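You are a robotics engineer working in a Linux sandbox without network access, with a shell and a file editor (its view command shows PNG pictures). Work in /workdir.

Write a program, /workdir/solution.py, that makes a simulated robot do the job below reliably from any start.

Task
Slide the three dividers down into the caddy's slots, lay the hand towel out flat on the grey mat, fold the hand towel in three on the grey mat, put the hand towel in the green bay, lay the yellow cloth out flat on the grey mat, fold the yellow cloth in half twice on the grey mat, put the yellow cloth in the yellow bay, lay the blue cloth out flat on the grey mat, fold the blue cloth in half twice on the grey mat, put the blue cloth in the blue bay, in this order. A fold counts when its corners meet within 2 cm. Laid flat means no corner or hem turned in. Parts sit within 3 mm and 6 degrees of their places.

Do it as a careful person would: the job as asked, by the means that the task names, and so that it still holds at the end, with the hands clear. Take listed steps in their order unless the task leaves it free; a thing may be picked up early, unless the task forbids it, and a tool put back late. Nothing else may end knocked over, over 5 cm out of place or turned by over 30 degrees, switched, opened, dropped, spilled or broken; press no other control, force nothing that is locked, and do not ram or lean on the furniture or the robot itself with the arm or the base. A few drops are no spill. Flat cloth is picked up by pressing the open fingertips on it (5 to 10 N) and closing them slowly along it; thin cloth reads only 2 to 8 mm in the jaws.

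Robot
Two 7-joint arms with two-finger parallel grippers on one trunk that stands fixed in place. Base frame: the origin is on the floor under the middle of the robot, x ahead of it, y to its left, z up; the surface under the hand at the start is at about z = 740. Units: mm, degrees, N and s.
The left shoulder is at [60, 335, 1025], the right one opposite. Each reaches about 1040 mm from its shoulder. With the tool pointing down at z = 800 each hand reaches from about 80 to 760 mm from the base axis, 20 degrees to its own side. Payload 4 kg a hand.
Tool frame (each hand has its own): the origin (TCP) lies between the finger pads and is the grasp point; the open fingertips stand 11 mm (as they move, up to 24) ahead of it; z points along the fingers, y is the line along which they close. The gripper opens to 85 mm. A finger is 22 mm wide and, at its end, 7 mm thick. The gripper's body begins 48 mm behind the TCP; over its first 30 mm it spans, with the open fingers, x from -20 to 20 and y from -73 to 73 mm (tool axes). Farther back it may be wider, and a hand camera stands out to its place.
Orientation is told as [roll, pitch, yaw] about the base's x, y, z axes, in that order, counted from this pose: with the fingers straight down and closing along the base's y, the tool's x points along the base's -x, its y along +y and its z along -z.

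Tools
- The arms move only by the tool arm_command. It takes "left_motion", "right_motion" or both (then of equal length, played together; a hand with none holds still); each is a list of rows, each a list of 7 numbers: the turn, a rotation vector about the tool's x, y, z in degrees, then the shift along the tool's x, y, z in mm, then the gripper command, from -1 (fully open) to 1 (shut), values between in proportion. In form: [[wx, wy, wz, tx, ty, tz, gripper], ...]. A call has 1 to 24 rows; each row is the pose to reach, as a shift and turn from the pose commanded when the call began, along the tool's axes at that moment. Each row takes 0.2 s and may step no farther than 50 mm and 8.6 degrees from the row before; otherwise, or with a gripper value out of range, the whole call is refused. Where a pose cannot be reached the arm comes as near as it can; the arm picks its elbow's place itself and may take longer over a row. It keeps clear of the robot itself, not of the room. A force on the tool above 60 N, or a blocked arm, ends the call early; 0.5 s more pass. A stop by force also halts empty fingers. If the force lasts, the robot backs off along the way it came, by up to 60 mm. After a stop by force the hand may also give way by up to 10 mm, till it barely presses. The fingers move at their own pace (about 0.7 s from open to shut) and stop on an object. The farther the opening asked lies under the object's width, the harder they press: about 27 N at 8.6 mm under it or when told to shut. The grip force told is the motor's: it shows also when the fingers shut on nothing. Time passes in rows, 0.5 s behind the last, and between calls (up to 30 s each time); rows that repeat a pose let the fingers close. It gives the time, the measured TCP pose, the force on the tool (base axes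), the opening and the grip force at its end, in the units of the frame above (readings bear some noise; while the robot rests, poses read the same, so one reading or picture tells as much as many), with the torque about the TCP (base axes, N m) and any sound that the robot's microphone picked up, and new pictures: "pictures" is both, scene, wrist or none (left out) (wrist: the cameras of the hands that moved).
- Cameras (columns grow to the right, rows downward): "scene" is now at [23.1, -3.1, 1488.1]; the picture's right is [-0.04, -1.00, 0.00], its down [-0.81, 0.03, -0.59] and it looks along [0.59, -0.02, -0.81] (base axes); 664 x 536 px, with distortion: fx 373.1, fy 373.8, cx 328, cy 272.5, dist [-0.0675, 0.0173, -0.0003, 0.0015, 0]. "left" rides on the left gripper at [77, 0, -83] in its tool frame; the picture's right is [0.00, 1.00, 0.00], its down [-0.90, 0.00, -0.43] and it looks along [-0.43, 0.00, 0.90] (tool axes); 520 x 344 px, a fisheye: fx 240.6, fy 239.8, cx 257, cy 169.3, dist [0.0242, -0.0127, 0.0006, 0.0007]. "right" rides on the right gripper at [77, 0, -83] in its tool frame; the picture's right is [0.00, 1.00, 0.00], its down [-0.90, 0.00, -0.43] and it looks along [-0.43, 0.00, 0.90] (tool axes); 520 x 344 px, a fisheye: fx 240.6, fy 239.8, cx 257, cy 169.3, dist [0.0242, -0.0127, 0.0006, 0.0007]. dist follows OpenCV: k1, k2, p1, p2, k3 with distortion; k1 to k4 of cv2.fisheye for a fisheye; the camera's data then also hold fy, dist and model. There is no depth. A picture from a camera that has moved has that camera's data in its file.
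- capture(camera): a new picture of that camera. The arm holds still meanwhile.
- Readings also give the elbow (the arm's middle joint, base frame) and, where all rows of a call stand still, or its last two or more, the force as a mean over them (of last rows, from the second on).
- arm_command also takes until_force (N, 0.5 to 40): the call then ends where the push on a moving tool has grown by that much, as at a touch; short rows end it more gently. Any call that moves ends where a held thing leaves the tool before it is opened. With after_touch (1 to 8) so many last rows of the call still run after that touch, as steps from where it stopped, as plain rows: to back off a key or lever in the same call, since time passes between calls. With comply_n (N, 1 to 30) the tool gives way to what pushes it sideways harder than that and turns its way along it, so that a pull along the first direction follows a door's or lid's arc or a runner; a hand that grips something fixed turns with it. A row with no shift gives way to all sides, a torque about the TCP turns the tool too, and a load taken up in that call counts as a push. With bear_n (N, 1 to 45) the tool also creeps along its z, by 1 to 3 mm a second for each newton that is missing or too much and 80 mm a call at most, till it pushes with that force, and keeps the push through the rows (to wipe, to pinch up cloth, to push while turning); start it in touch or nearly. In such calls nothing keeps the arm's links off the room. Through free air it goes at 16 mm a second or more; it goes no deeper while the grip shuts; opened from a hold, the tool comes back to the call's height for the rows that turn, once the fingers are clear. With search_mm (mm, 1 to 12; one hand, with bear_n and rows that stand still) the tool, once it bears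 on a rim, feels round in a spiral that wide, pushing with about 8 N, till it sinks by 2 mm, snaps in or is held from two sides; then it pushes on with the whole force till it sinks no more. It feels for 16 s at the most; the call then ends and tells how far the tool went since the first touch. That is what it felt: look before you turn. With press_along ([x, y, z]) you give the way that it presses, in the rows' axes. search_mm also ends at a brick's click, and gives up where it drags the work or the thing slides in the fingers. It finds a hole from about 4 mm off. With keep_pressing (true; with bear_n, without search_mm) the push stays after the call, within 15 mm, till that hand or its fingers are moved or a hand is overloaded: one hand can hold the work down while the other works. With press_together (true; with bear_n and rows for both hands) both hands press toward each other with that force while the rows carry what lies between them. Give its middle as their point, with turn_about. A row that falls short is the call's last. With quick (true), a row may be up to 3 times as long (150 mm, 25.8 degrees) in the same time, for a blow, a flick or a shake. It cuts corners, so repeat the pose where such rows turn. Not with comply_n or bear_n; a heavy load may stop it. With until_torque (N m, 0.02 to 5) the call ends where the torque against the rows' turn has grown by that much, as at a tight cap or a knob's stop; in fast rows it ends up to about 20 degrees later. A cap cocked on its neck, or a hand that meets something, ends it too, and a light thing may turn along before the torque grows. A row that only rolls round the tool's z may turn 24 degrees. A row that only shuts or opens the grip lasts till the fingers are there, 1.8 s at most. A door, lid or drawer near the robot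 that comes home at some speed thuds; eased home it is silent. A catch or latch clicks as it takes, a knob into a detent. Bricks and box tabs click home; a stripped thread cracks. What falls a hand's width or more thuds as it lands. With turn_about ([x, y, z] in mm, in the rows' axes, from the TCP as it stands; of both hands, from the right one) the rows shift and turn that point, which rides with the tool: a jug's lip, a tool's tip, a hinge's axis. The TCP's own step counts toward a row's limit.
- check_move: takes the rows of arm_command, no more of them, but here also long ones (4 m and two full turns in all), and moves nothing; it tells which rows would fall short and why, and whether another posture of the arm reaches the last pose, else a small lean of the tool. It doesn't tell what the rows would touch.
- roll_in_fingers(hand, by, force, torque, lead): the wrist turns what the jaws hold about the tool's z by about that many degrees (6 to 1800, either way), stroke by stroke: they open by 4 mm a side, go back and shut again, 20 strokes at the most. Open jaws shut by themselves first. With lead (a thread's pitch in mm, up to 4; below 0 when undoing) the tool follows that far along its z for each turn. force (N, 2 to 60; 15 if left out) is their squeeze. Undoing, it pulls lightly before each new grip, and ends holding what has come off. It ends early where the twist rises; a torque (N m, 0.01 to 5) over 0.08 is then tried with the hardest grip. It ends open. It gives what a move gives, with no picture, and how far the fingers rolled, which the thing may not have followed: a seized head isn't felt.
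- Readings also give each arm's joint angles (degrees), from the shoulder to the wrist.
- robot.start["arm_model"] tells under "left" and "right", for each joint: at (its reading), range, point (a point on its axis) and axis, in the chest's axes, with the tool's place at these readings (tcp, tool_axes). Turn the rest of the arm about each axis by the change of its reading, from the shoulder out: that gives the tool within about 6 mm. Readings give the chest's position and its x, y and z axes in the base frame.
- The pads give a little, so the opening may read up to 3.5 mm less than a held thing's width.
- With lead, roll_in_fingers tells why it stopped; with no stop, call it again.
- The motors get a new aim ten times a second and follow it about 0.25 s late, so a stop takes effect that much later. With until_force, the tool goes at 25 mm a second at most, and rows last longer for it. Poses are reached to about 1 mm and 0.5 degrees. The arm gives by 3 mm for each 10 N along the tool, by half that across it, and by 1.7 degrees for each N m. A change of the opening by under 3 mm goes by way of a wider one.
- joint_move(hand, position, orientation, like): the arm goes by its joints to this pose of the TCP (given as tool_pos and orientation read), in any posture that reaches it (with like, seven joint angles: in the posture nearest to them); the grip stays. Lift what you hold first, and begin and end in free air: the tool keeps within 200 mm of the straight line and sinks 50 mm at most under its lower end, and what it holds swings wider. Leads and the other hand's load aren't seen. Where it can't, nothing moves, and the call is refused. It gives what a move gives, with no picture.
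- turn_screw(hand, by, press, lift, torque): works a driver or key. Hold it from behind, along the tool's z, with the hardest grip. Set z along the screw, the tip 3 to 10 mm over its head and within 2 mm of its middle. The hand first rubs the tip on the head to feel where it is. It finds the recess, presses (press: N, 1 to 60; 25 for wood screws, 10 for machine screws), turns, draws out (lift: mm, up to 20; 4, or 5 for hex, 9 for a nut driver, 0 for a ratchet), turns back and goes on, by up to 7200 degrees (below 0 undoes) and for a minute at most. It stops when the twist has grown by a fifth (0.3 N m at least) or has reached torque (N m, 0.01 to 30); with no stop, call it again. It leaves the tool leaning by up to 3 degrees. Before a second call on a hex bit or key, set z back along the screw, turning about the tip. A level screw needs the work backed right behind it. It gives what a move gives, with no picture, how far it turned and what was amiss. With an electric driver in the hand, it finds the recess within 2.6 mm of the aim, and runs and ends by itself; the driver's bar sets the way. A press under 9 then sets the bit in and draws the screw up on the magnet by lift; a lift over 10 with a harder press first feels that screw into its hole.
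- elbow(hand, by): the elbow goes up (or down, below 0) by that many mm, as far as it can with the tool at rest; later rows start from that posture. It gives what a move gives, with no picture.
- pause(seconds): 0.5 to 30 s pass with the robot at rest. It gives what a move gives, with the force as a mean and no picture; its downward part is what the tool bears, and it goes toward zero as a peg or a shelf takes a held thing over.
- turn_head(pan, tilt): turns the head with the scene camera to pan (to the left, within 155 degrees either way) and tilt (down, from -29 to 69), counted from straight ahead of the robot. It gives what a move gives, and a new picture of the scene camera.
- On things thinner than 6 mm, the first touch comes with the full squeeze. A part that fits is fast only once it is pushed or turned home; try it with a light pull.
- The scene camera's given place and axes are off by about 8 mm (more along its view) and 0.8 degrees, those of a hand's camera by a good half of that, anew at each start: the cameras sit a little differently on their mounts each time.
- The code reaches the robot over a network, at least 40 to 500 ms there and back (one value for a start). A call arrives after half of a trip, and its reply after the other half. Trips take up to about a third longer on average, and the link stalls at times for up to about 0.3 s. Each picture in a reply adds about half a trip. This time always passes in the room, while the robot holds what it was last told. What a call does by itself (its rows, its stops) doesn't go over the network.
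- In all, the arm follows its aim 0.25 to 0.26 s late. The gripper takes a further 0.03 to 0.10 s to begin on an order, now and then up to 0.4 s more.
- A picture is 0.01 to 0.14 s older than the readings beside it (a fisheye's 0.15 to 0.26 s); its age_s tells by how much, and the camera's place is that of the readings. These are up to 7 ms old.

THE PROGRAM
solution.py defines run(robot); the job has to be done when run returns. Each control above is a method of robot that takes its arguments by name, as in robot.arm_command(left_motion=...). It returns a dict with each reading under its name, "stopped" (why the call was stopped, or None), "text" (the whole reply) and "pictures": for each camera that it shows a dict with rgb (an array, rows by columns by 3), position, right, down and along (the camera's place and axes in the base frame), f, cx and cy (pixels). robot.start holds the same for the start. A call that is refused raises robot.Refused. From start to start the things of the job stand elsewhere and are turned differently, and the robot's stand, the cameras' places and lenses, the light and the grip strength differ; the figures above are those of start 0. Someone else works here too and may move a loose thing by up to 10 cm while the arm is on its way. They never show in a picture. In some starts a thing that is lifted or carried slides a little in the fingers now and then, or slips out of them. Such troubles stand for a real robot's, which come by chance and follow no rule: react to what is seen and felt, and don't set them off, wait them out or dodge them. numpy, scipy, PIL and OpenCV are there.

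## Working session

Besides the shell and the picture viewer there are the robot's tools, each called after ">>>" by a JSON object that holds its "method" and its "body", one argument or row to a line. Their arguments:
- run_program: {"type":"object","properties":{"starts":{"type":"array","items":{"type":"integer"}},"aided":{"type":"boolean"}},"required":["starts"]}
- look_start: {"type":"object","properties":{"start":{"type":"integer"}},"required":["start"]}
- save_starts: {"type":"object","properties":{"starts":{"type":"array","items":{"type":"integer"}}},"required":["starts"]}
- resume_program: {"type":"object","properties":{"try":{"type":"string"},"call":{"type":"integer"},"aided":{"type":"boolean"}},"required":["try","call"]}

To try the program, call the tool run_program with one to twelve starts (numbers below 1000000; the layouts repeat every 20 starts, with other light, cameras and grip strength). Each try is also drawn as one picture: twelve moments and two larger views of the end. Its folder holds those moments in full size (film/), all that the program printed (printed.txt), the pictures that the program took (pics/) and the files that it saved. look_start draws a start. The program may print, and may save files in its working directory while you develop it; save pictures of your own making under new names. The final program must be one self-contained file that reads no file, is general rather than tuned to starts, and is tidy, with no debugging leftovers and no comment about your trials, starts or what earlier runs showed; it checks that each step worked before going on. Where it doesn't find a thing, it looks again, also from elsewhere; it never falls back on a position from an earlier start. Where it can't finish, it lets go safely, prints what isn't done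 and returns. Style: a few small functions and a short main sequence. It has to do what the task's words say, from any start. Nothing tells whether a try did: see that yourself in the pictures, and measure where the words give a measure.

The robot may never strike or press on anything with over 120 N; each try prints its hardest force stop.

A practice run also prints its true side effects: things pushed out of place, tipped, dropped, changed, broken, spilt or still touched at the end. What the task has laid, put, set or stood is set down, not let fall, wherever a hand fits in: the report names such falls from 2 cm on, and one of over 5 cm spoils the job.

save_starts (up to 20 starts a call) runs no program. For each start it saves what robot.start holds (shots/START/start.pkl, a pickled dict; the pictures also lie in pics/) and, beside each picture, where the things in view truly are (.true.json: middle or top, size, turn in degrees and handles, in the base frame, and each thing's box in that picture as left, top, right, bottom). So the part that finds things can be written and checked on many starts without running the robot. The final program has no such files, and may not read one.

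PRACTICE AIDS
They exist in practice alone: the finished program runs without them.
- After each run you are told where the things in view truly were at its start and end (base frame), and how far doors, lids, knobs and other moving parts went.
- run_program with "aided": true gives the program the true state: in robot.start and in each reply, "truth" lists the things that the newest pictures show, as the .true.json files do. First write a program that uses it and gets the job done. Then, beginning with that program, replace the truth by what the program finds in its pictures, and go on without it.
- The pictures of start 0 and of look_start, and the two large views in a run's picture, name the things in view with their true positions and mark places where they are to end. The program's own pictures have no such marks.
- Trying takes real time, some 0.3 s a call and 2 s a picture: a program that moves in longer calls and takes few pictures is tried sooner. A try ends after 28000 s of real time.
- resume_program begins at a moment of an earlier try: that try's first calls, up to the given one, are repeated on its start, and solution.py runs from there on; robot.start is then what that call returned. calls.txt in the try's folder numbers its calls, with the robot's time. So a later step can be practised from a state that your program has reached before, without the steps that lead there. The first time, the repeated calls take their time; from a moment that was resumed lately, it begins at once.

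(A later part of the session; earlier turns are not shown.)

```bash
cd /workdir && cat src/cloth.py src/main.py
```

```text
# ---------------------------------------------------------------- handling cloth

HEM = 50.0                          # so much of the cloth stands up between the fingers in a pinch at its edge
ASIDE = 15.0                        # a pinch's distance from a corner
SPINES = {"green": (52, 9), "yellow": (42, 7), "blue": (42, 7)}     # a folded cloth's hem in a pinch, and its thickness
WORK = np.array([405.0, 130.0])     # cloth is laid out as near to here as there is room
# Where the fingers meet, the line that they close along, and their first opening. With a slant, the hand leans
# outward by so much and only the outer finger slides; without one, both do.
Pinch = namedtuple("Pinch", "point outward jaw slant")


def at_edge(point, outward, hem=HEM, slant=4.0):
    """A pinch with one finger on the cloth and one on the mat beside it."""
    return Pinch(point - hem * heading(outward), outward, hem + 8, slant)


def leans_to(aim):
    """The way that an aim leans, as a vector; an aim is a pose of the fingertips."""
    return np.sign(aim[3]) * heading(aim[5] - 90)


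def centre(aims):
    return np.mean([aim[:2] for aim in aims.values()], 0)


def fingertips(pose, sign=1):
    """The pose of the fingertips from the TCP's; with sign -1 the other way round."""
    return shifted(pose, *sign * TIP * tool_axes(pose)[:, 2])


def lacks(room, poses, drifts):
    """By how much these hands' poses are out of reach, too near the things in the room and too near each other."""
    covers = [balls(hand, pose, drifts and drifts[hand]) for hand, pose in poses.items()]
    found = [[strain(hand, pose) for hand, pose in poses.items()], room.intrusions(np.vstack([cover[1:9] for cover in covers]))]
    return np.concatenate(found + ([(overlaps(*covers) + covers[0][:, 3:] / 7 + 3).ravel()] if covers[1:] else [])).clip(0)


def leaned(aims, leans):
    """Poses that have the fingertips at their aims, with so much more roll and pitch."""
    return {hand: fingertips(aims[hand] + [0, 0, 0, *lean, 0], -1) for hand, lean in zip(aims, np.reshape(leans, (-1, 2)))}


def leaning(room, aims, roll_cost=1.5, drifts=None, start=None):
    """The least leans with which the hands can have their fingertips at these aims, and how awkward that is."""
    costs = np.tile([roll_cost / 4, 1 / 4], len(aims))
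    if not lacks(room, leaned(aims, 0 * costs), drifts).any():
        return 0 * costs, 0.0
    fit = least_squares(lambda leans: np.concatenate([2 * lacks(room, leaned(aims, leans), drifts), costs * leans]),
                        start if np.any(start) else 3.0 * (costs < 1), x_scale=1.0, ftol=2e-2, max_nfev=16)
    return fit.x, length(fit.fun)


def course(aims, keys, way):
    """Aims for hands that move as one. A key is their middle's x, y and height, their turn, and their lean toward way."""
    keys = np.array(keys, float)
    steps = np.vstack([keys[:1], *[np.linspace(a, b, 2 + int(max(abs(b[3] - a[3]) / 25, length(b[:2] - a[:2]) / 150)))[1:]
                                   for a, b in zip(keys, keys[1:])]])
    return [{hand: np.array([*placed([x, y, turn], aim[:2] - centre(aims)), aim[2] + height,
                             lean * np.sign(wrap(aim[5] + keys[-1, 3] - way)), 0, aim[5] + turn]) for hand, aim in aims.items()}
            for x, y, height, turn, lean in steps]


def slope(end, way, turn, hang, run, lean):
    """Keys that let hanging cloth come to rest, and then lay it down along way over a run that ends at end."""
    heights = [hang + 30] * 3 + [*np.linspace(hang + 10, 17, 5)]
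    return [(*end - (1 - k) * run * heading(way), height, turn, lean * (0.3 + 0.7 * k))
            for k, height in zip((0, 0, 0, 0, 0.25, 0.5, 0.75, 1), heights)]


def site(room, way, depth, breadth):
    """The middle of a free place for a cloth that is so deep along way."""
    return room.free_spot(np.abs(placed([0, 0, way], (depth / 2, breadth / 2))) + (15, 70), WORK)


def free_turn(hand, aim, point, yaw):
    """The turn that takes a hand from an aim to this yaw at point, the way round that its wrist allows."""
    goal = np.array([*point, 0, 0, 0, yaw])
    return wrap(yaw - aim[5]) + SIDE[hand] * (wind(hand, goal) - wind(hand, aim) - winding(hand, aim, goal))


def plan(room, pinches, route, orders=None):
    """The best aims for these pinches, and what speaks against them; route gives the course that follows from aims."""
    options = []
    for order, turns in product(orders or permutations(HANDS, len(pinches)), product((90, -90), repeat=len(pinches))):
        aims, cost = {}, 0
        for hand, turn, (point, outward, jaw, slant) in zip(order, turns, pinches):
            aims[hand] = np.array([*point, room.mat, slant * turn / 90, 0, outward + turn])
            under = placed([*point + leans_to(aims[hand]) * jaw / 2, outward], grid((-1, -1), (1, 1), 0.25) * (jaw / 2 + 13, 14))
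            cost += 100 * (lookup(np.float32(room.blocked), TABLE, under).mean() + room.in_caddy(under, 5).any())
            cost += 0.01 * abs(wind(hand, aims[hand]) - wind(hand, room.rig.pose(hand)))
            cost += max(-SIDE[hand] * point[1] - 130, 0) / 4 * (len(pinches) == 1)
        if all(strain(hand, aim) < 250 and 28 < wind(hand, aim) < 338 for hand, aim in aims.items()):
            steps = [aims, *route(aims)]
            for hand, aim in aims.items():
                winds = wind(hand, aim) + np.cumsum([winding(hand, a[hand], b[hand]) for a, b in zip(steps, steps[1:])])
                cost += max(np.abs(winds - 183).max() - 145, 0) / 2
            options.append((cost, steps))
    best = np.inf, None
    for cost, steps in sorted(options, key=lambda option: option[0]):
        for step, roll_cost, weight in ((steps[0], 20, 1), (steps[-1], 1.5, 0.3), (steps[-5], 1.5, 0.3)):
            cost += weight * leaning(room, step, roll_cost)[1] if cost < best[0] else 0
        best = min(best, (cost, steps[0]), key=lambda found: found[0])
    return best


def scooping(pose, side, jaw, gap, steepest):
    """Where a hand goes from pose as its fingers shut from jaw to gap: the inner one stays, the outer one keeps to the mat."""
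    def tips(pose, gap):
        return pose[:3] + np.array([(0, side * gap / 2, TIP - 4), (0, -side * (gap / 2 + 7), TIP - 4)]) @ tool_axes(pose).T

    tilted = pose + [0, 0, 0, side * np.clip(abs(pose[3]) * (jaw / max(gap, 1) - 1), 0, max(steepest - abs(pose[3]), 0)), 0, 0]
    inner, outer = tips(pose, jaw) - tips(tilted, gap)
    return shifted(tilted, *inner[:2], outer[2])


def press(room, aims, jaw, force):
    """Presses the fingertips, so far apart, on the cloth."""
    rig, receded = room.rig, 0.0022 * max(jaw ** 2 - 2500, 0)
    poses = leaned(aims, leaning(room, aims, 20)[0])
    poses = {hand: shifted(pose, *leans_to(aims[hand]) * jaw / 2, -receded) for hand, pose in poses.items()}
    room.reach({hand: shifted(pose, dz=65) for hand, pose in poses.items()}, jaw)
    if rig.move({hand: shifted(pose, dz=26) for hand, pose in poses.items()}, 120):
        raise Trouble("a hand was stopped on its way to the cloth")
    rig.move({hand: shifted(pose, dz=1) for hand, pose in poses.items()}, 25, until_force=5)
    rig.grip(aims, jaw, rows=3, bear_n=force)
    if any(rig.pose(hand)[2] > pose[2] + RIM - 6 for hand, pose in poses.items()):
        raise Trouble("something hard lies under the fingers")


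def pinch(room, aims, jaw, force=10, steepest=0):
    """Presses the open fingertips on the cloth, shuts them slowly and lifts a little."""
    def follow(hand, gap):
        return scooping(rig.pose(hand), np.sign(aims[hand][3]), rig.opening[hand], gap, steepest)

    rig = room.rig
    press(room, aims, jaw, force)
    for _ in range(3):
        rig.opening.update({hand: min(rig.width(hand), jaw) for hand in aims})
        if not rig.grip(aims, 0, max(int(max(rig.opening[hand] for hand in aims) / 4.5), 1), follow, bear_n=force):
            break
    rig.move({hand: shifted(rig.pose(hand), dz=13) for hand in aims}, 60, rest=1)
    check_hold(rig, aims)


def check_hold(rig, hands):
    if not all(rig.holds(hand) for hand in hands):
        raise Trouble("the cloth is not in the fingers")


def carry(room, steps, speed, **options):
    """Takes the fingertips, with the cloth in them, through a course; a wrist that would meet its stop turns less."""
    rig = room.rig
    rig.settle(*steps[0])
    goals = {hand: [rig.pose(hand)] for hand in steps[0]}
    leans = np.ravel([(0, rig.pose(hand)[4]) for hand in goals])
    for aims in steps:
        for hand, aim in aims.items():
            there = wind(hand, goals[hand][-1]) + winding(hand, goals[hand][-1], aim)
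            aim[5] += SIDE[hand] * (np.clip(there, 36, 330) - there)
        drifts = {hand: rig.drifts(hand, *in_steps([rig.unwound(hand, [*goals[hand], pose])], 240))[-1]
                  for hand, pose in leaned(aims, leans).items()}
        leans = leaning(room, aims, drifts=drifts, start=leans)[0]
        for hand, pose in leaned(aims, leans).items():
            goals[hand].append(pose)
    goals = {hand: poses[1:] for hand, poses in goals.items()}
    if rig.clash(goals) > 8:
        raise Trouble("the arms would meet")
    stopped = rig.move(goals, speed, **options)
    check_hold(rig, goals)
    if stopped and "until_force" not in options:
        raise Trouble("a hand was stopped with the cloth")
    return stopped


def lay(room, steps, speed, gape=30, draw=((15, 30), (25, 90)), **options):
    """Carries the cloth through a course and lets go; each hand draws off the way it leans, and the hem falls that way."""
    rig = room.rig
    if carry(room, steps, speed, rest=1, **options):
        raise Trouble("a hand was stopped with the cloth")
    rig.grip(steps[-1], gape, rows=1)
    room.let_go = centre(steps[-1])
    rig.move({hand: [shifted(rig.pose(hand), *ahead * leans_to(aim), up) for ahead, up in draw]
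              for hand, aim in steps[-1].items()}, 150)


def shift(room, pinches, route, speed, force=10, **release):
    """Pinches the cloth, carries it along a route and lets go."""
    cost, aims = plan(room, pinches, route)
    if cost > 30:
        raise Trouble("the cloth lies awkwardly")
    pinch(room, aims, pinches[0].jaw, force)
    lay(room, route(aims), speed, **release)


# ---------------------------------------------------------------- spreading

def detour(room, start, end):
    """A point that leads from start to end round the caddy, as far as that is worth the way."""
    def cost(via):
        line = np.vstack([np.linspace(start, via, 30), np.linspace(via, end, 30)])
        over = (np.abs(local(room.caddy, line)) < CADDY_HALF + 45).all(1).mean()
        return (length(via - start) + length(end - via)) * (1 + 3 * over)

    corners = box(room.caddy[:2], room.caddy[2], *2 * CADDY_HALF + 120)
    return min([(start + end) / 2, *corners[corners[:, 0] > 300]], key=cost)


def drawing_out(room, colour, aims):
    """The course on which one hand lets the cloth hang and draws it out along the mat, which brings a corner out."""
    (hand, aim), = aims.items()
    hang = length(SIZES[colour]) - HEM
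    run = min(hang + 45, 370)
    end = room.free_spot((100, run / 2 + 10), WORK) + (0, run / 2)
    turn, via = free_turn(hand, aim, end, 180 * (aim[3] <= 0)), detour(room, aim[:2], end - (0, run))
    return course(aims, [(*aim[:2], hang / 2, 0, 0), (*aim[:2], hang + 45, 0, 0), (*via, hang + 45, turn / 2, 0),
                         *slope(end, 90, turn, hang, run, 30)], 90)


def spread_by_one(room, colour, aims):
    steps, depth = drawing_out(room, colour, aims), length(SIZES[colour])
    lay(room, steps, 220)
    return box(centre(steps[-1]) + (0, HEM - depth / 2), 90, depth, 180)


def line_of(aims):
    """The way from the right hand to the left one, and their distance."""
    apart = (aims["left"] - aims["right"])[:2]
    return 90 + wrap(bearing(apart) - 90), length(apart)


def abreast(aims, span):
    """Two hands' aims, but so far apart and with the fingers closing across the line through them."""
    line = line_of(aims)[0]
    return {hand: np.array([*centre(aims) + SIDE[hand] * span / 2 * heading(line), *aim[2:5], aim[5] + wrap(line - aim[5], 180)])
            for hand, aim in aims.items()}


def laying_out(room, colour, aims, first):
    """The course from a first key on which two hands lay the cloth out; and where it then lies.

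    Thin cloth is laid with its pinched hems pointing back, for only then do they fall outward.
    """
    (long, short), (line, span) = SIZES[colour], line_of(aims)
    depth = short if span > 255 else long if abs(span + 2 * ASIDE - short) < 16 else length(SIZES[colour]) - 20
    reverse = long == short and sum(map(leans_to, aims.values())) @ heading(line - 90) > 0.5
    goal, way, run = (90, 0, 225) if span > 255 else (180, -90, 275) if reverse else (0, -90, 345)
    breadth = max(span + 2 * ASIDE, short)
    middle = site(room, way, depth, breadth)
    keys = slope(middle + (depth / 2 - HEM) * heading(way), way, goal - line, depth - HEM, run, 45)
    return course(aims, [first, *keys], way), box(middle, way, depth, breadth)


def spread_by_two(room, colour, aims):
    """Lets the cloth hang from two pinches, draws it taut between them and lays it out along the mat."""
    (line, span), hang = line_of(aims), length(SIZES[colour]) - HEM
    middle, spot, turn = centre(aims), room.free_spot((120, 150), WORK + (0, 90)), np.clip(line, 45, 135) - line
    keys = [(*middle + (spot - middle) * far, high * hang, turned * turn, 0)
            for far, high, turned in ((0.05, 0.25, 0.55), (0.15, 0.55, 1), (0.5, 1, 1), (1, 1, 1))]
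    carry(room, course(abreast(aims, max(span - 12, 125)), keys, 0), 220)
    carry(room, course(abreast(aims, hang), keys[-1:], 0), 25, until_force=2)
    span = line_of({hand: fingertips(room.rig.pose(hand)) for hand in HANDS})[1] - 7
    steps, rim = laying_out(room, colour, abreast(aims, span), keys[-1])
    lay(room, steps, 190)
    return rim


def edge_holds(room, colour, outline):
    """For a nearly flat cloth: the ends of each edge, worth more if it is whole and was not held last."""
    figure = outline.figure(90)
    for a, b in zip(figure, np.roll(figure, -1, 0)):
        blunt = max(outline.lack(a), outline.lack(b))
        held = length((a + b) / 2 - room.let_go) < 90
        worth = 30 * np.exp(-np.clip(blunt, 3, 12) / 6 - np.abs(length(b - a) - SIZES[colour]).min() / 12 - 1.3 * held)
        yield worth, [at_edge(point, bearing(b - a) - 90) for point in (a + 19 * unit(b - a), b - 19 * unit(b - a))]


def corner_holds(colour, outline):
    """Pairs of corners, and corners with a stretch of edge, each with how likely lifting them is to spread the cloth."""
    corners, (long, short), aside = outline.corners()[:6], SIZES[colour], int(ASIDE) + 1
    for a, b in combinations(corners, 2):
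        span, line = length(a.tip - b.tip), bearing(a.tip - b.tip)
        ends = [min(c.at - aside, c.at + aside, key=lambda at: abs(heading(outline.edge(at)[1] - line)[0])) for c in (a, b)]
        straight = outline.bow(a.at, a.at + int(wrap(b.at - a.at, len(outline.rim)))) < 16
        edge = 8 if straight and abs(span - short) < 14 else 5 if straight and abs(span - long) < 14 else 0.3 if span > long + 14 else 1
        if span > 130:
            yield (a.score + 0.08) * (b.score + 0.08) * edge, [at_edge(*outline.edge(at)) for at in ends]
    for corner, k in product(corners[:3], (1, -1)):
        runs = [run for run in range(150, 240, 15) if outline.bow(corner.at, corner.at + k * run) < 11]
        if runs:
            yield 0.6 * corner.score ** 1.5 * runs[-1] / 200, [at_edge(*outline.edge(corner.at + k * r)) for r in (aside, runs[-1] - 14)]


def holds(room, colour, outline):
    """Ways to take hold of a cloth that is to be spread, as their worth and their pinches."""
    share, misfit, corners = outline.area / SIZES[colour].prod(), outline.misfit(), outline.corners()[:3]
    for corner, k in product(corners, (16, -16)):
        yield 0.05 * (corner.score + 0.08), [at_edge(*outline.edge(corner.at + k))]
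    if share > 0.86 and misfit < 30:
        yield from edge_holds(room, colour, outline)
    elif share < 0.56 and misfit < 15:          # folded: only its top layer is taken
        for corner in corners:
            outward = outline.edge(corner.at)[1]
            yield corner.score + 0.2, [Pinch(corner.tip - 68 * heading(outward), outward, 44, 4)]
    else:
        yield from corner_holds(colour, outline)


def spread(room, colour, outline):
    """Lifts the cloth by the most promising one or two places and lays it out again. Tells where it lies."""
    def route(aims):
        if len(aims) == 1:
            return drawing_out(room, colour, aims)
        return laying_out(room, colour, abreast(aims, line_of(aims)[1]), (*centre(aims), 200, 0, 0))[0]

    options = [(worth * room.chance.lognormal(0, 0.4 + 0.5 * room.setbacks), pinches) for worth, pinches in holds(room, colour, outline)]
    best, choice = 0, None
    for worth, pinches in sorted(options, key=lambda option: -option[0]):
        if worth > best:
            cost, aims = plan(room, pinches, route)
            if cost < 25 and worth * np.exp(-cost / 12) > best:
                best, choice = worth * np.exp(-cost / 12), (aims, pinches[0].jaw)
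    if choice is None:
        return fetch(room, colour, outline)
    pinch(room, *choice)
    return (spread_by_two if len(choice[0]) == 2 else spread_by_one)(room, colour, choice[0])


def fetch(room, colour, outline):
    """Draws out a cloth that has no edge free, by a place that is well clear of the caddy's walls."""
    spots, depths = outline.grid[outline.mask][::37], outline.depth[outline.mask][::37]
    clearances = length(spots[:, None] - room.walls()).min(1)
    reaches = np.min([length(spots - SHOULDER[hand][:2]) for hand in HANDS], 0)
    worths = depths.clip(0, 25) + 3 * clearances.clip(0, 55) - (reaches - 700).clip(0)
    spot = spots[room.chance.normal(worths, 1 + 3 * room.setbacks).argmax()]
    plans = [plan(room, [Pinch(spot, way, 48, 0)], lambda aims: drawing_out(room, colour, aims)) for way in range(0, 180, 45)]
    aims = min(plans, key=lambda found: found[0])[1]
    if aims is None or length(spot - room.walls()).min() < 40:
        raise Trouble(f"the {colour} cloth is out of reach")
    pinch(room, aims, 48, 7)
    return spread_by_one(room, colour, aims)


def smooth_corner(room, colour, outline):
    """Holds the cloth down with one finger, and strokes its bluntest corner outward with the other."""
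    rig, corner = room.rig, max(outline.figure(90), key=outline.lack)
    way, inside = unit(corner - outline.middle), 2 * outline.lack(corner) + 16
    cost, aims = plan(room, [Pinch(corner - inside * way, bearing(way), 3, -1.5)], lambda aims: [aims] * 5)
    if cost > 30:
        raise Trouble("the cloth lies awkwardly")
    press(room, aims, 3, 6)
    rig.grip(aims, min(inside + 12, 75), 12, lambda hand, gap: shifted(rig.pose(hand), *way * (gap - 3) / 2), bear_n=6)
    return outline.rim


def put_down(room, colour):
    """Ends a move that went wrong: cloth that is still aloft is laid down by one hand."""
    rig = room.rig
    aloft = [hand for hand in HANDS if rig.holds(hand) and rig.pose(hand)[2] > room.mat + 80][:1]
    shut = [hand for hand in HANDS if rig.opening[hand] < 20 and hand not in aloft]
    if shut:
        rig.grip(shut, 45, rows=1)
    for hand in aloft:
        room.reach({hand: rig.pose(hand)})
        spread_by_one(room, colour, {hand: np.array([*fingertips(rig.pose(hand))[:2], room.mat, 0, 0, rig.pose(hand)[5]])})


# ---------------------------------------------------------------- folding and stowing

def crease(outline, way, share, jaw=48):
    """Pinches near both ends of a line across way, this share of the way from the rear edge; the cloth's depth and breadth."""
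    rear_left, rear_right, front_right, front_left = outline.figure(way)
    left, right = rear_left + share * (front_left - rear_left), rear_right + share * (front_right - rear_right)
    pinches = [Pinch(end + k * ASIDE * unit(left - right), bearing(left - right) - 90, jaw, 0) for end, k in ((left, -1), (right, 1))]
    return pinches, length(front_left + front_right - rear_left - rear_right) / 2, length(left - right)


def fold_in_half(room, colour, outline, way=-90, jaw=48, force=10):
    """Lifts the cloth by its middle line and lays both halves down together, with the fold toward way."""
    pinches, depth, breadth = crease(outline, way, 0.5, jaw)
    hang, middle = (depth - jaw) / 2, site(room, way, depth / 2, breadth)
    keys = slope(middle + (depth / 4 - jaw / 2) * heading(way), way, wrap(way - pinches[0].outward), hang, hang + 35, 30)
    shift(room, pinches, lambda aims: course(aims, [(*centre(aims), k * hang, 0, 0) for k in (0.6, 1.2)] + keys, way), 115, force=force)
    return box(middle, way, depth / 2, breadth)


def fold_in_three(room, colour, outline, draw=((30, 0), (40, 80))):
    """Lifts the towel by the line at a third, lays its long part out and turns the rest back onto that."""
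    pinches, depth, breadth = crease(outline, 90, 0.322)
    middle, turn, hang = site(room, 90, depth / 3, breadth) + (0, 30), wrap(90 - pinches[0].outward), depth * 0.678 - 22
    x, tail = middle - (0, depth / 6)
    path = [*[(-40, hang + 25, 0)] * 3, (-40, hang + 8, 0), (70, 138, 0), (185, 60, 0), (150, 88, 5), (118, 100, 10),
            (75, 76, 24), (42, 48, 35), (20, 26, 40)]
    keys = [(x, tail + ahead, height, turn, lean) for ahead, height, lean in path]
    shift(room, pinches, lambda aims: course(aims, [(*centre(aims), k * hang, 0, 0) for k in (0.5, 0.8)] + keys, -90), 120, draw=draw)
    return box(middle, 90, depth / 3, breadth)


def fold_again(room, colour, outline):
    return fold_in_half(room, colour, outline, 0, 66, 16)


def turn_to_bay(room, colour):
    """The way that the fold round all a cloth's layers faces on the mat, and the way that it is to face in the bay."""
    return (90, 180 + wrap(room.caddy[2], 180)) if colour == "green" else (0, wrap(room.caddy[2], 90))


def stow(room, colour, outline):
    """Takes the folded cloth by both ends of the fold that runs round all its layers, and lays it down in its bay."""
    def route(aims):
        back, turn = centre(aims) - 25 * heading(outward), wrap(way - outward)
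        keys = [(*bay + ahead * heading(way), height, turn, 28) for ahead, height in path]
        return course(aims, [(*back, 0.7 * hang, 0, 10), (*back, depth + 35, 0, 10), *keys], way)

    view_bay(room, colour)
    bay, (spine, way), (hem, thickness) = placed(room.caddy, BAYS[colour][0]), turn_to_bay(room, colour), SPINES[colour]
    rear_left, rear_right, front_right, front_left = outline.figure(spine)
    along, depth = unit(front_left - front_right), length(front_left + front_right - rear_left - rear_right) / 2
    outward, hang, first = bearing(along) - 90, depth - hem + 4, 11 - depth / 2
    path = [(first, depth + 35)] * 3 + [(first + k * (depth - hem), FLOOR + 18 + (hang - 14) * (1 - k ** 1.4)) for k in (0, 0.3, 0.55, 0.8, 1)]
    pinches = [at_edge(end, outward, hem, np.degrees(thickness / (hem + 8))) for end in (front_left - ASIDE * along, front_right + ASIDE * along)]
    cost, aims = plan(room, pinches, route, [HANDS[::-1] if spine else HANDS])
    if cost > 30:
        raise Trouble("the cloth lies awkwardly")
    pinch(room, aims, hem + 8, steepest=21)
    if min(map(room.rig.width, HANDS)) < thickness / 2 + 0.5:
        raise Trouble("not all layers are in the fingers")
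    steps = route(aims)
    carry(room, steps[:-5], 130)
    lay(room, steps[-5:], 25, 34, until_force=10)


# ---------------------------------------------------------------- the job

NAMES = {"green": "the hand towel", "yellow": "the yellow cloth", "blue": "the blue cloth"}
# A shape that a cloth goes through: its sides along y and x, by how much they may fall short and be over,
# how far its outline may stray from straight sides, and the step that leads on from it.
Stage = namedtuple("Stage", "sides short over misfit step")


def stages(colour):
    if colour == "green":
        return [Stage(SIZES[colour], 11, 12, 6.5, fold_in_three), Stage((108, 256), 14, 14, 12, stow)]
    return [Stage(SIZES[colour], 11, 12, 6.5, fold_in_half), Stage((122, 245), 12, 8, 8, fold_again),
            Stage((121, 120), 12, 11, 11, stow)]


def has_shape(outline, stage, slack=0.0, way=90):
    excess = outline.sides(way) - np.tile(stage.sides, 2)
    return (-stage.short < excess.min() and excess.max() < stage.over and outline.misfit() < stage.misfit + slack
            and (stage.step is not stow or outline.seams() < 0.027))


def is_stowed(room, colour):
    """Whether a cloth lies within its bay, and is still folded."""
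    outline, (spine, way) = trace_in_bay(room, colour), turn_to_bay(room, colour)
    return outline and room.in_bay(colour, outline.rim, 4).all() and has_shape(outline, stages(colour)[-1], way=90 + way - spine)


def next_step(colour, outline, due, history):
    """The step that a cloth's shape calls for, and the stage that is due after it. No step is tried for ever."""
    shapes = stages(colour)
    slack = np.clip(0.5 * (history.count(smooth_corner) - 3), 0, 2)
    for k in (due, due - 1):
        if 0 <= k < len(shapes) and has_shape(outline, shapes[k], slack * (k == 0)) and history[-3:] != [shapes[k].step] * 3:
            return shapes[k].step, k + 1
    blunt = max(map(outline.lack, outline.figure(90)))
    if has_shape(outline, shapes[0], 18) and blunt > outline.misfit() - 1 and history[-3:] != [smooth_corner] * 3:
        return smooth_corner, 0
    return spread, 0


def put_away(room, colour):
    """Lays a cloth out, folds it and stows it; whenever it doesn't have the shape that is due, it is laid out anew."""
    due, rim, history, room.empty = 0, None, [], None
    room.blocked[:] = False
    for _ in range(120):
        try:
            put_down(room, colour)
            room.empty = room.empty or (view_bay(room, colour), room.caddy)
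            if history[-1:] == [stow] and is_stowed(room, colour):
                return
            outline = find_cloth(room, colour, rim)
            step, due = next_step(colour, outline, due, history)
            history.append(step)
            rim, room.setbacks = step(room, colour, outline), 0
        except Trouble as trouble:
            rim, room.setbacks = None, min(room.setbacks + 1, 4)
            print("Trying again:", trouble)
    raise Trouble("too many attempts")


def let_go(room):
    """Sets down whatever is still held, and takes the hands clear."""
    holders = [hand for hand in HANDS if room.rig.holds(hand)]
    if holders[1:]:
        room.rig.grip(holders[1:], 45)
        room.park(*holders[1:])
    if holders:
        lay_bar(room, holders[0], room.free_spot((125, 70), HANDY))
    room.park(*HANDS)


def run(robot):
    room = Room(Rig(robot))
    jobs = [(f"divider {number}", fit_divider, slot) for number, slot in enumerate(SLOTS, 1)]
    jobs += [(name, put_away, colour) for colour, name in NAMES.items()]
    try:
        room.survey()
        while jobs:
            name, job, thing = jobs[0]
            job(room, thing)
            print("Done:", name)
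            jobs.pop(0)
    except (Trouble, robot.Refused) as trouble:
        print(f"Stopped, as {trouble}. Not done:", ", ".join(job[0] for job in jobs))
    finally:
        let_go(room)
```

```bash
cd /workdir && cat src/caddy.py src/sight.py
```

```text
# ---------------------------------------------------------------- the caddy

# In the caddy's own frame: each bay's middle and half sizes, and the middles of the slots.
BAYS = {"green": ((89.0, 0.0), (74.0, 177.0)), "yellow": ((-76.0, -90.0), (87.0, 87.0)),
        "blue": ((-76.0, 90.0), (87.0, 87.0))}
SLOTS = ((13.0, -91.0), (-77.6, 0.0), (13.0, 91.0))
CADDY_HALF = np.array([167.0, 181.0])
POST = np.array([13.0, 0.0])
FLOOR, RIM = 4.0, 34.0              # heights over the mat
# Views for calibration: the camera's place (outward from the shoulder, aside, up) and the wrist's turn.
SURVEY_VIEWS = ((-150, 0, 210, 45), (-50, -140, 170, 100), (0, 0, 230, 150), (90, 0, 190, 200), (-50, 140, 170, 270))
TABLE = grid((100, -800), (1100, 800), 5.0)


def rough_caddy(view, z):
    """The caddy's pose from the pattern of its bays, and the share of that pattern that is seen."""
    top = view.sample(view.rgb, at_height(TABLE, z))
    return peak(TABLE, *matches(np.dstack([tint(top, colour) > 0.17 for colour in BAYS]), TABLE,
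                                lambda p: np.dstack([(np.abs(p - mid) < half).all(-1) for mid, half in BAYS.values()]),
                                (250, 250), range(-180, 180, 4)))


def bay_edges(view, pose, z, span):
    """The bays' edges in a picture: points in the caddy's frame, their outward normals, the pixels where they show."""
    found = []
    eye, steps, light = local(pose, view.origin), np.linspace(-span, span, 41), view.rgb.max(2)
    for colour, (mid, half) in BAYS.items():
        strength = tint(view.rgb, colour)
        for axis, sign in ((0, 1), (0, -1), (1, 1), (1, -1)):
            normal = np.eye(2)[axis] * sign
            along = np.arange(14 - half[1 - axis], half[1 - axis] - 13, 8.0)
            points = mid + normal * half[axis] + np.outer(along, np.eye(2)[1 - axis])
            if CADDY_HALF[axis] - 8 < points[0] @ normal < eye @ normal:
                continue
            points, facing = points[length(points - POST) > 25], (points[0] - eye) @ normal > 25
            lines = at_height(placed(pose, points[:, None] + steps[:, None] * normal), z)
            for point, line, row, lit in zip(points, view.project(lines), view.sample(strength, lines, np.nan),
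                                             view.sample(light, lines)):
                dim, coloured = lit.min() < 0.55 * lit[0], row[:5].mean() > 0.17
                row = row * lit if dim else row
                level = row[:5].mean()
                if coloured and np.isfinite(row).all() and row[-3:].min() < level / 3 < row[0] / 2 and (facing or not dim):
                    k = np.argmax(row < level / 2)
                    share = (row[k - 1] - level / 2) / (row[k - 1] - row[k])
                    found.append((point, normal, line[k - 1] + share * (line[k] - line[k - 1])))
    return [np.array(column) for column in zip(*found)]


def fit_caddy(pictures, pose, z, mount, calibrate=False, spans=(22, 8, 4), doubt=6.0):
    """The caddy's pose from one camera's pictures, with that camera's mount; the pose is None if they don't fit."""
    def unpack(x):
        return x[:3], x[4:] if calibrate else mount

    def misfit(x):
        pose, mount = unpack(x)
        errors = [mount / ([0.02] * 3 + [12.0] * 3), [x[3] + 0.4], (pose - start) * [1, 1, 3] / doubt]
        for picture, (points, normals, pixels) in edges:
            view = View(picture, mount)
            seen = view.on_level(pixels, z)
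            gaps = ((local(pose, seen) - points) * normals).sum(1)
            errors.append(gaps * view.focal[0] / length(seen - view.origin) - x[3])
        return np.concatenate(errors)

    start, x = pose, np.concatenate([pose, [0.0], mount if calibrate else []])
    for span in spans:
        edges = [(p, bay_edges(View(p, unpack(x)[1]), x[:3], z, span)) for p in pictures]
        edges = [(picture, found) for picture, found in edges if found]
        fit = least_squares(misfit, x, loss="soft_l1", f_scale=0.4, x_scale="jac", max_nfev=25)
        x = fit.x
    near = np.abs(fit.fun[10:]) < 0.8
    sound = edges and near.mean() > 0.5 and np.abs(np.vstack([found[1] for _, found in edges]))[near].sum(0).min() >= 6
    return unpack(x) if sound else (None, mount)


def bare_mat(view, z, caddy):
    """Which points of TABLE show nothing but the mat, which is the plain grey surface round the caddy."""
    top = cv2.GaussianBlur(view.sample(view.rgb, at_height(TABLE, z)).astype(np.float32), (0, 0), 0.7)
    hue, beyond = hues(top), (np.abs(local(caddy, TABLE)) - CADDY_HALF).max(-1)
    plain = (ndimage.gaussian_gradient_magnitude(np.log(top[..., 1] + 4), 0.7) < 0.035) & (beyond > 0)
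    near = plain & (beyond > 30) & (beyond < 250) & (length(hue) < 0.25) & (top.max(-1) > 70)
    return largest(plain & (length(hue - np.median(hue[near], axis=0)) < 0.08))


def largest(mask):
    labels, count = ndimage.label(mask)
    return labels == np.bincount(labels[mask]).argmax() if count else mask


class Room:
    """What is known of the workplace."""

    def __init__(self, rig):
        self.rig = rig
        self.mat = 740.0
        self.caddy = None
        self.sure = False           # whether a hand's camera has confirmed the caddy's pose
        self.free = None            # where on TABLE the mat shows
        self.blocked = np.zeros(TABLE.shape[:2], bool)      # where the cloth in hand has no room
        self.gaps = None            # how far each point of TABLE is from a blocked one
        self.filled = []            # the slots that have their dividers
        self.let_go = np.zeros(2)   # where cloth was last let go
        self.empty = None           # a view of the bay that is to be filled next, and the caddy's pose in it
        self.setbacks = 0           # how many moves in a row have gone wrong
        self.chance = np.random.default_rng(0)      # varies the choice of holds, so that a bad one is not tried for ever

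    def park(self, *hands):
        """Lifts the hands clear, and only then opens them and takes them out of the head camera's way."""
        rig = self.rig
        for hand in hands:
            for _ in range(3):
                now = rig.pose(hand)
                if length(now[:3] - PARK[hand][:3]) < 10 and not rig.twisted(hand):
                    break
                clear = shifted(now, dz=max(self.mat + 150 - now[2], 0))
                if now[2] < self.mat + 140 and rig.move({hand: clear}):
                    continue
                if rig.opening[hand] < OPEN:
                    rig.grip([hand], OPEN, rows=1)
                rig.swing(hand, PARK[hand])

    def reach(self, poses, opening=None):
        """Takes the hands through free air to these poses; a hand that has none gets out of the other's way."""
        rig, goals = self.rig, {**PARK, **poses}
        if "right" not in poses and goals["left"][1] > 60:
            goals["right"] = STANDBY
        for attempt in range(4):
            self.park(*[hand for hand in HANDS if rig.twisted(hand) and not rig.holds(hand)])
            low = [hand for hand in HANDS if rig.pose(hand)[2] < self.mat + 90]
            if low:
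                rig.move({hand: shifted(rig.pose(hand), dz=self.mat + 110 - rig.pose(hand)[2]) for hand in low})
            paths, depth = rig.route(goals)
            if depth > 8 and attempt == 0:
                self.park(*[hand for hand in HANDS if not rig.holds(hand)])
            elif depth > 12:
                raise Trouble("the arms are in each other's way")
            elif rig.move(paths, 245, opening, rest=1):
                if "left the tool" not in rig.last["stopped"]:
                    break
            elif attempt or not any(map(rig.twisted, poses)):
                return rig.settle(*HANDS)
        raise Trouble("a hand was stopped on its way")

    def find_caddy(self):
        """Finds the caddy with the head's camera, turning the head if need be."""
        for view in self.rig.head_views():
            pose, share = rough_caddy(view, self.mat + FLOOR)
            if share > 0.45:
                self.caddy = pose
                return
        raise Trouble("the caddy is not to be seen")

    def track_caddy(self, view):
        """Notes it if a view of the head's camera shows the caddy somewhere else."""
        pose, share = rough_caddy(view, self.mat + FLOOR)
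        if share > 0.6 and length(box(pose[:2], pose[2], *CADDY_HALF) - box(self.caddy[:2], self.caddy[2], *CADDY_HALF)).max() > 20:
            self.caddy, self.sure = pose, False

    def in_caddy(self, points, margin=0):
        return (np.abs(local(self.caddy, points)) < CADDY_HALF + margin).all(-1)

    def in_bay(self, colour, points, margin=0):
        middle, half = BAYS[colour]
        return (np.abs(local(self.caddy, points) - middle) < np.add(half, margin)).all(-1)

    def sight_caddy(self, hand):
        """Corrects the caddy's pose by a picture from a hand's camera, and gives that view."""
        picture = self.rig.picture(hand)
        pose, mount = fit_caddy([picture], self.caddy, self.mat + FLOOR, self.rig.mounts[hand])
        self.sure = pose is not None
        if not self.sure:
            raise Trouble("the caddy is not where it was")
        self.caddy = pose
        return View(picture, mount)

    def walls(self):
        """Points all along the caddy's walls and the dividers that are home."""
        rim = box((0, 0), 0, *2 * CADDY_HALF)
        ends = [*zip(rim, np.roll(rim, 1, 0)), *[(POST, 2 * np.array(slot) - POST) for slot in self.filled]]
        return placed(self.caddy, np.vstack([np.linspace(*pair, 40) for pair in ends]))

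    def map_mat(self, view, hidden=False):
        """Notes where the mat is free, its faint printed lines included. What lies under a cloth is as it was."""
        bare = bare_mat(view, self.mat, self.caddy)
        self.free = bare | ~ndimage.binary_opening(~bare, np.ones((3, 3)), border_value=1)
        self.blocked = np.where(hidden, self.blocked, ~self.free) | self.in_caddy(TABLE, 3)
        self.gaps = 5 * ndimage.distance_transform_edt(~self.blocked)

    def intrusions(self, cover):
        """How deep each of these balls lies in the mat or in what stands on it."""
        over = cover[:, 2] - self.mat
        return cover[:, 3] - np.minimum(over, np.hypot(lookup(self.gaps, TABLE, cover[:, :2]), (over - RIM - 4).clip(0)))

    def on_mat(self, points, margin=0):
        """Which points lie within the outline of the free mat and the caddy, or a margin beyond it."""
        known = self.free | self.in_caddy(TABLE)
        hull = cv2.fillConvexPoly(np.zeros(known.shape, np.float32), cv2.convexHull(cv2.findNonZero(np.uint8(known))), 1)
        return lookup(np.float32(5 * ndimage.distance_transform_edt(hull == 0) <= margin), TABLE, points) > 0.5

    def free_spot(self, half, wish):
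        """The middle, nearest to wish, of an upright box of free mat; where there is none, of the freest box."""
        size = 2 * np.round(np.asarray(half) / 5).astype(int) + 1
        taken = ndimage.uniform_filter(np.float32(self.blocked), size, mode="constant", cval=1) * size.prod()
        cost = 20 * np.maximum(taken - 2, 0) + length(TABLE - wish)
        return TABLE[np.unravel_index(cost.argmin(), cost.shape)]

    def feel_floor(self, hand):
        """Learns the mat's height by touching the floor of the green bay."""
        spot = placed(self.caddy, BAYS["green"][0])
        above = np.array([*spot, self.mat + 70, 0, 0, bearing(spot - SHOULDER[hand][:2]) + SIDE[hand] * 70])
        self.rig.travel({hand: above}, self.mat + 130, opening=0)
        if not self.rig.move({hand: shifted(above, dz=-80)}, speed=20, until_force=3):
            raise Trouble("the caddy's floor was not felt")
        self.mat = self.rig.pose(hand)[2] + 0.3 * self.rig.force(hand)[2] - TIP - FLOOR
        self.rig.move({hand: above}, opening=OPEN)

    def calibrate(self, hand):
        """Learns how a hand's camera sits on its mount from several views of the caddy."""
        rig, pictures = self.rig, []
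        away = bearing(self.caddy[:2] - SHOULDER[hand][:2])
        for out, aside, height, turn in SURVEY_VIEWS:
            eye = at_height(placed([*self.caddy[:2], away], (out, aside * SIDE[hand])), self.mat + height)
            rig.move({hand: rig.viewpoint(hand, eye, away + SIDE[hand] * turn)}, opening=OPEN, rest=1)
            pictures.append(rig.picture(hand))
        pose, rig.mounts[hand] = fit_caddy(pictures, self.caddy, self.mat + FLOOR, rig.mounts[hand], True, (30, 12, 6, 4))
        self.sure = pose is not None
        if self.sure:
            self.caddy = pose
        return self.sure

    def survey(self):
        """Finds the caddy and the mat's height, and calibrates the hands' cameras on the caddy."""
        self.park(*HANDS)
        self.find_caddy()
        self.map_mat(self.rig.look("scene"))
        self.feel_floor("right")
        for hand in ("right", "left"):
            for _ in range(3):
                done = self.calibrate(hand)
                self.park(hand)
                if done:
                    break
                self.find_caddy()
            else:
                raise Trouble(f"the {hand} camera could not be calibrated")
        self.calibrate_head()

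    def calibrate_head(self):
        rig = self.rig
        rig.mounts["scene"] = fit_caddy([rig.picture("scene")], self.caddy, self.mat + FLOOR, np.zeros(6), True, (30, 12, 6), 0.05)[1]


# ---------------------------------------------------------------- seeing cloth

SIZES = {"green": np.array([346.0, 246.0]), "yellow": np.array([245.0, 245.0]), "blue": np.array([245.0, 245.0])}
HUES = {"green": (-0.475, -0.38), "yellow": (0.215, -0.87), "blue": (-0.415, 0.43)}     # against the mat's
Corner = namedtuple("Corner", "tip at score")


class Outline:
    """A cloth's outline on the mat, counter-clockwise in steps of 1 mm, with the shading inside it."""

    def __init__(self, mask, points, top):
        self.mask, self.grid = mask, points
        self.shade = ndimage.gaussian_filter(np.log(top[..., 1] + 4.0), 1.0)
        cell = points[1, 0, 0] - points[0, 0, 0]
        self.depth = cell * ndimage.distance_transform_edt(mask)
        rim = max(cv2.findContours(np.uint8(mask), cv2.RETR_EXTERNAL, cv2.CHAIN_APPROX_NONE)[0], key=len)[:, 0, ::-1]
        rim = ndimage.gaussian_filter1d(points[0, 0] + cell * rim, 1.2, axis=0, mode="wrap")
        rim = np.vstack([rim, rim[:1]])
        rim = rim if cv2.contourArea(np.float32(rim), True) > 0 else rim[::-1]
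        run = np.concatenate([[0], length(np.diff(rim, axis=0)).cumsum()])
        self.rim = np.column_stack([np.interp(np.arange(run[-1]), run, column) for column in rim.T])
        self.area = mask.sum() * cell ** 2
        self.middle = points[mask].mean(0)

    def stretch(self, first, last):
        return self.rim.take(range(first, last + 1) if first < last else range(first, last - 1, -1), 0, mode="wrap")

    def nearest(self, point):
        return self.rim[length(self.rim - point).argmin()]

    def edge(self, at):
        """A point of the outline and the way that is outward there."""
        piece = self.stretch(at - 10, at + 10)
        return piece[10], bearing(piece[-1] - piece[0]) - 90

    def bow(self, first, last):
        """How far a stretch of the outline strays from a straight line."""
        piece = self.stretch(first, last)
        return np.abs(local([*piece[0], bearing(piece[-1] - piece[0])], piece)[:, 1]).max()

    def corners(self):
        """The outline's tips, those first that look most like the cloth's own corners."""
        ahead, behind = np.roll(self.rim, -18, 0) - self.rim, self.rim - np.roll(self.rim, 18, 0)
        turns = wrap(bearing(ahead.T) - bearing(behind.T))
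        tips = np.flatnonzero((turns == ndimage.maximum_filter1d(turns, 31, mode="wrap")) & (turns > min(35, turns.max() - 1)))
        return sorted((Corner(self.rim[at], at, self.cornerness(at)) for at in tips), key=lambda corner: -corner.score)

    def cornerness(self, at):
        """A cloth's own corner is sharp, square, straight-edged and evenly lit; a fold's is seldom all of that."""
        arms = [self.stretch(at + 5 * k, at + 34 * k) for k in (-1, 1)]
        ways = [unit(arm[15:].mean(0) - arm[:15].mean(0)) for arm in arms]
        normals = np.array([(-way[1], way[0]) for way in ways])
        bent = max(np.std(arm @ normal) for arm, normal in zip(arms, normals))
        tip = np.linalg.lstsq(normals, [arm.mean(0) @ normal for arm, normal in zip(arms, normals)], rcond=None)[0]
        blunt = length(self.stretch(at - 10, at + 10) - tip).min()
        angle = np.degrees(np.arccos(np.clip(ways[0] @ ways[1], -1, 1)))
        near = self.shade[(self.depth > 4) & (length(self.grid - self.rim[at]) < 55)]
        uneven = np.ptp(np.percentile(near, (2, 98))) if near.size else 1.0
        shape = np.exp(-((angle - 90) / 16) ** 2 - (bent / 0.9) ** 2 - (max(blunt - 2, 0) / 2.5) ** 2)
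        return shape * (0.4 + 0.6 * np.exp(-(uneven / 0.17) ** 2))

    def figure(self, way):
        """The corners of the four-sided figure that fits best: rear left, rear right, front right, front left along way."""
        middle, _, turn = cv2.minAreaRect(np.float32(self.rim))
        lines = []
        for outward in way + wrap(turn - way, 90) + np.array([90, 180, 270, 0]):
            out, along = local([*middle, outward], self.rim).T
            side = (out / out.max() > np.abs(along) / along.max()) & (np.abs(along) < 0.88 * along.max())
            slope, offset = np.polyfit(along[side], out[side], 1) if side.sum() > 9 else (0, out.max())
            normal = placed([0, 0, outward], (1, -slope))
            lines.append([*normal, -offset - normal @ middle])
        crossings = np.cross(lines, np.roll(lines, -1, 0))
        return crossings[:, :2] / crossings[:, 2:]

    def sides(self, way=90):
        """The lengths of the figure's sides, along way and across it in turn."""
        figure = self.figure(way)
        return length(figure - np.roll(figure, 1, 0))

    def lack(self, corner):
        return length(self.nearest(corner) - corner)

    def seams(self):
        """How plainly the edge of a layer shows well inside the outline."""
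        valleys = ndimage.gaussian_filter(self.shade, 3.0) - ndimage.gaussian_filter(self.shade, 0.8)
        return np.sort(valleys[self.depth > 15])[-30:].min(initial=1.0)

    def misfit(self):
        """How far the outline and the figure's border lie apart at the most."""
        figure = self.figure(90)
        border = np.linspace(figure, np.roll(figure, 1, 0), 120).reshape(-1, 1, 2)
        gaps = length(border - self.rim)
        return max(gaps.min(0).max(), gaps.min(1).max())


def likeness(room, view, colour):
    """For each pixel: 0 if it has the mat's hue, 1 if it has this cloth's, under a half for all else."""
    hue, table = hues(view.rgb), at_height(TABLE, room.mat)
    mat = np.median(view.sample(hue, table)[room.free & (view.sample(view.clear, table) > 0.9)], axis=0)
    along, across = np.moveaxis(local([*mat, bearing(HUES[colour])], hue) / length(HUES[colour]), -1, 0)
    return np.float32(along - 1.5 * np.maximum(np.abs(across) - 0.15, 0)) * view.clear


def trace(room, view, colour, points, rise=3.0):
    """The outline of the cloth of this colour, outside its own bay, on a grid of points so high over the mat; or None."""
    level = at_height(points, room.mat + rise)
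    like = view.sample(likeness(room, view, colour), level)
    outside = ~room.in_bay(colour, points, 14) & room.on_mat(points, 60)
    core = largest(ndimage.binary_opening((like > 0.7) & outside, iterations=2))
    mask = ndimage.binary_fill_holes(largest((like > 0.48) & ndimage.binary_dilation(core, iterations=5) & outside))
    if mask.mean() * np.ptp(points, axis=(0, 1)).prod() > 2500:
        return Outline(mask, points, view.sample(view.rgb, level))


def spot_cloth(room, colour):
    """A cloth's outline as the head's camera sees it, with the hands out of the way."""
    room.reach(PARK, OPEN)
    for view in room.rig.head_views():
        room.track_caddy(view)
        outline = trace(room, view, colour, TABLE)
        if outline:
            room.map_mat(view, ndimage.binary_dilation(outline.mask, iterations=5))
            return outline
    raise Trouble(f"the {colour} cloth is not to be seen")


def hover(room, rim, margin, lowest=320):
    """Takes the nearer hand's camera to where it sees all within a margin of these points from above. Gives the hand."""
    rig = room.rig
    hand = min(HANDS, key=lambda h: length(rim.mean(0) - SHOULDER[h][:2]))
    poses = []
    for yaw, pitch in product(range(0, 360, 15), (0, 10, 20)):
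        low, high = np.percentile(local([0, 0, yaw], rim), (0, 100), axis=0)
        middle, half = placed([0, 0, yaw], (low + high) / 2), (high - low) / 2 + margin
        poses.append(rig.overlook(hand, at_height(middle, room.mat), max(2.25 * half[0], 1.3 * half[1], lowest), yaw, pitch, 9))
    room.reach({hand: min(poses, key=lambda p: 10 * strain(hand, p) + p[2] + 2 * abs(p[4] - 10)
                          + 0.5 * abs(wind(hand, p) - 200) + 0.3 * abs(wind(hand, p) - wind(hand, rig.pose(hand))))}, OPEN)
    return hand


def view_cloth(room, colour, rim=None, lowest=320):
    """A cloth's outline as a hand's camera sees it; rim is where it should be, if that is known."""
    for margin in (30, 50, 70, 90):
        rim = spot_cloth(room, colour).rim if rim is None else rim
        view, points = room.rig.look(hover(room, rim, margin, lowest)), grid(rim.min(0) - 130, rim.max(0) + 130, 1.0)
        outline = trace(room, view, colour, points)
        rim = outline and outline.rim
        if outline and not outline.mask[[0, -1]].any() and not outline.mask[:, [0, -1]].any():
            if view.sample(cv2.erode(view.clear, np.ones((7, 7)), borderValue=0), at_height(rim, room.mat + 3)[None]).min() > 0.5:
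                layers, layer = min(SIZES[colour].prod() / outline.area, 4), 1.5 if colour != "green" and outline.misfit() < 15 else 3
                return trace(room, view, colour, points, layers * layer) or outline
    raise Trouble(f"the {colour} cloth is not to be seen whole")


def view_bay(room, colour):
    """A view into a bay, always from the same place over it, which also corrects the caddy's pose."""
    if not room.sure:
        room.reach(PARK, OPEN)
        room.find_caddy()
    middle, half = BAYS[colour]
    eye, way = at_height(placed(room.caddy, middle), room.mat), wrap(room.caddy[2], 180)
    poses = [room.rig.overlook("right", eye, max(260, 1.6 * half[1]), yaw, pitch, 9) for yaw in (way, way + 180) for pitch in (0, 10)]
    room.reach({"right": easiest("right", poses)}, OPEN)
    return room.sight_caddy("right")


def trace_in_bay(room, colour):
    """The outline of the cloth in its own bay, where it is paler than the floor was and more coloured than the walls; or None."""
    def vividness(view, spots):
        top = cv2.GaussianBlur(np.float32(view.sample(view.rgb, at_height(spots, room.mat + FLOOR + 4))), (0, 0), 1.0)
        return hues(top) @ np.divide(HUES[colour], length(HUES[colour]) ** 2) + 0.3 * np.log(top.max(-1) + 4)

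    view, (empty, caddy), (middle, half) = view_bay(room, colour), room.empty, BAYS[colour]
    points = grid(*placed(room.caddy, middle) + np.outer((-1, 1), [max(half) + 40] * 2), 1.0)
    change = vividness(view, points) - vividness(empty, placed(caddy, local(room.caddy, points)))
    change -= np.median(change[room.in_bay(colour, points, 40) & ~room.in_bay(colour, points, 5)])
    found = (change < -0.09) & room.in_bay(colour, points) | (change > 0.35) & room.in_bay(colour, points, 30)
    mask = ndimage.binary_fill_holes(largest(ndimage.binary_closing(ndimage.binary_opening(found, iterations=2), iterations=3)))
    if mask.sum() > 2500:
        return Outline(mask, points, view.sample(view.rgb, at_height(points, room.mat + FLOOR + 4)))


def find_cloth(room, colour, rim):
    """A cloth's outline, on the mat or else in its own bay."""
    try:
        return view_cloth(room, colour, rim)
    except Trouble:
        outline = trace_in_bay(room, colour)
        if not outline:
            raise
        return outline
```

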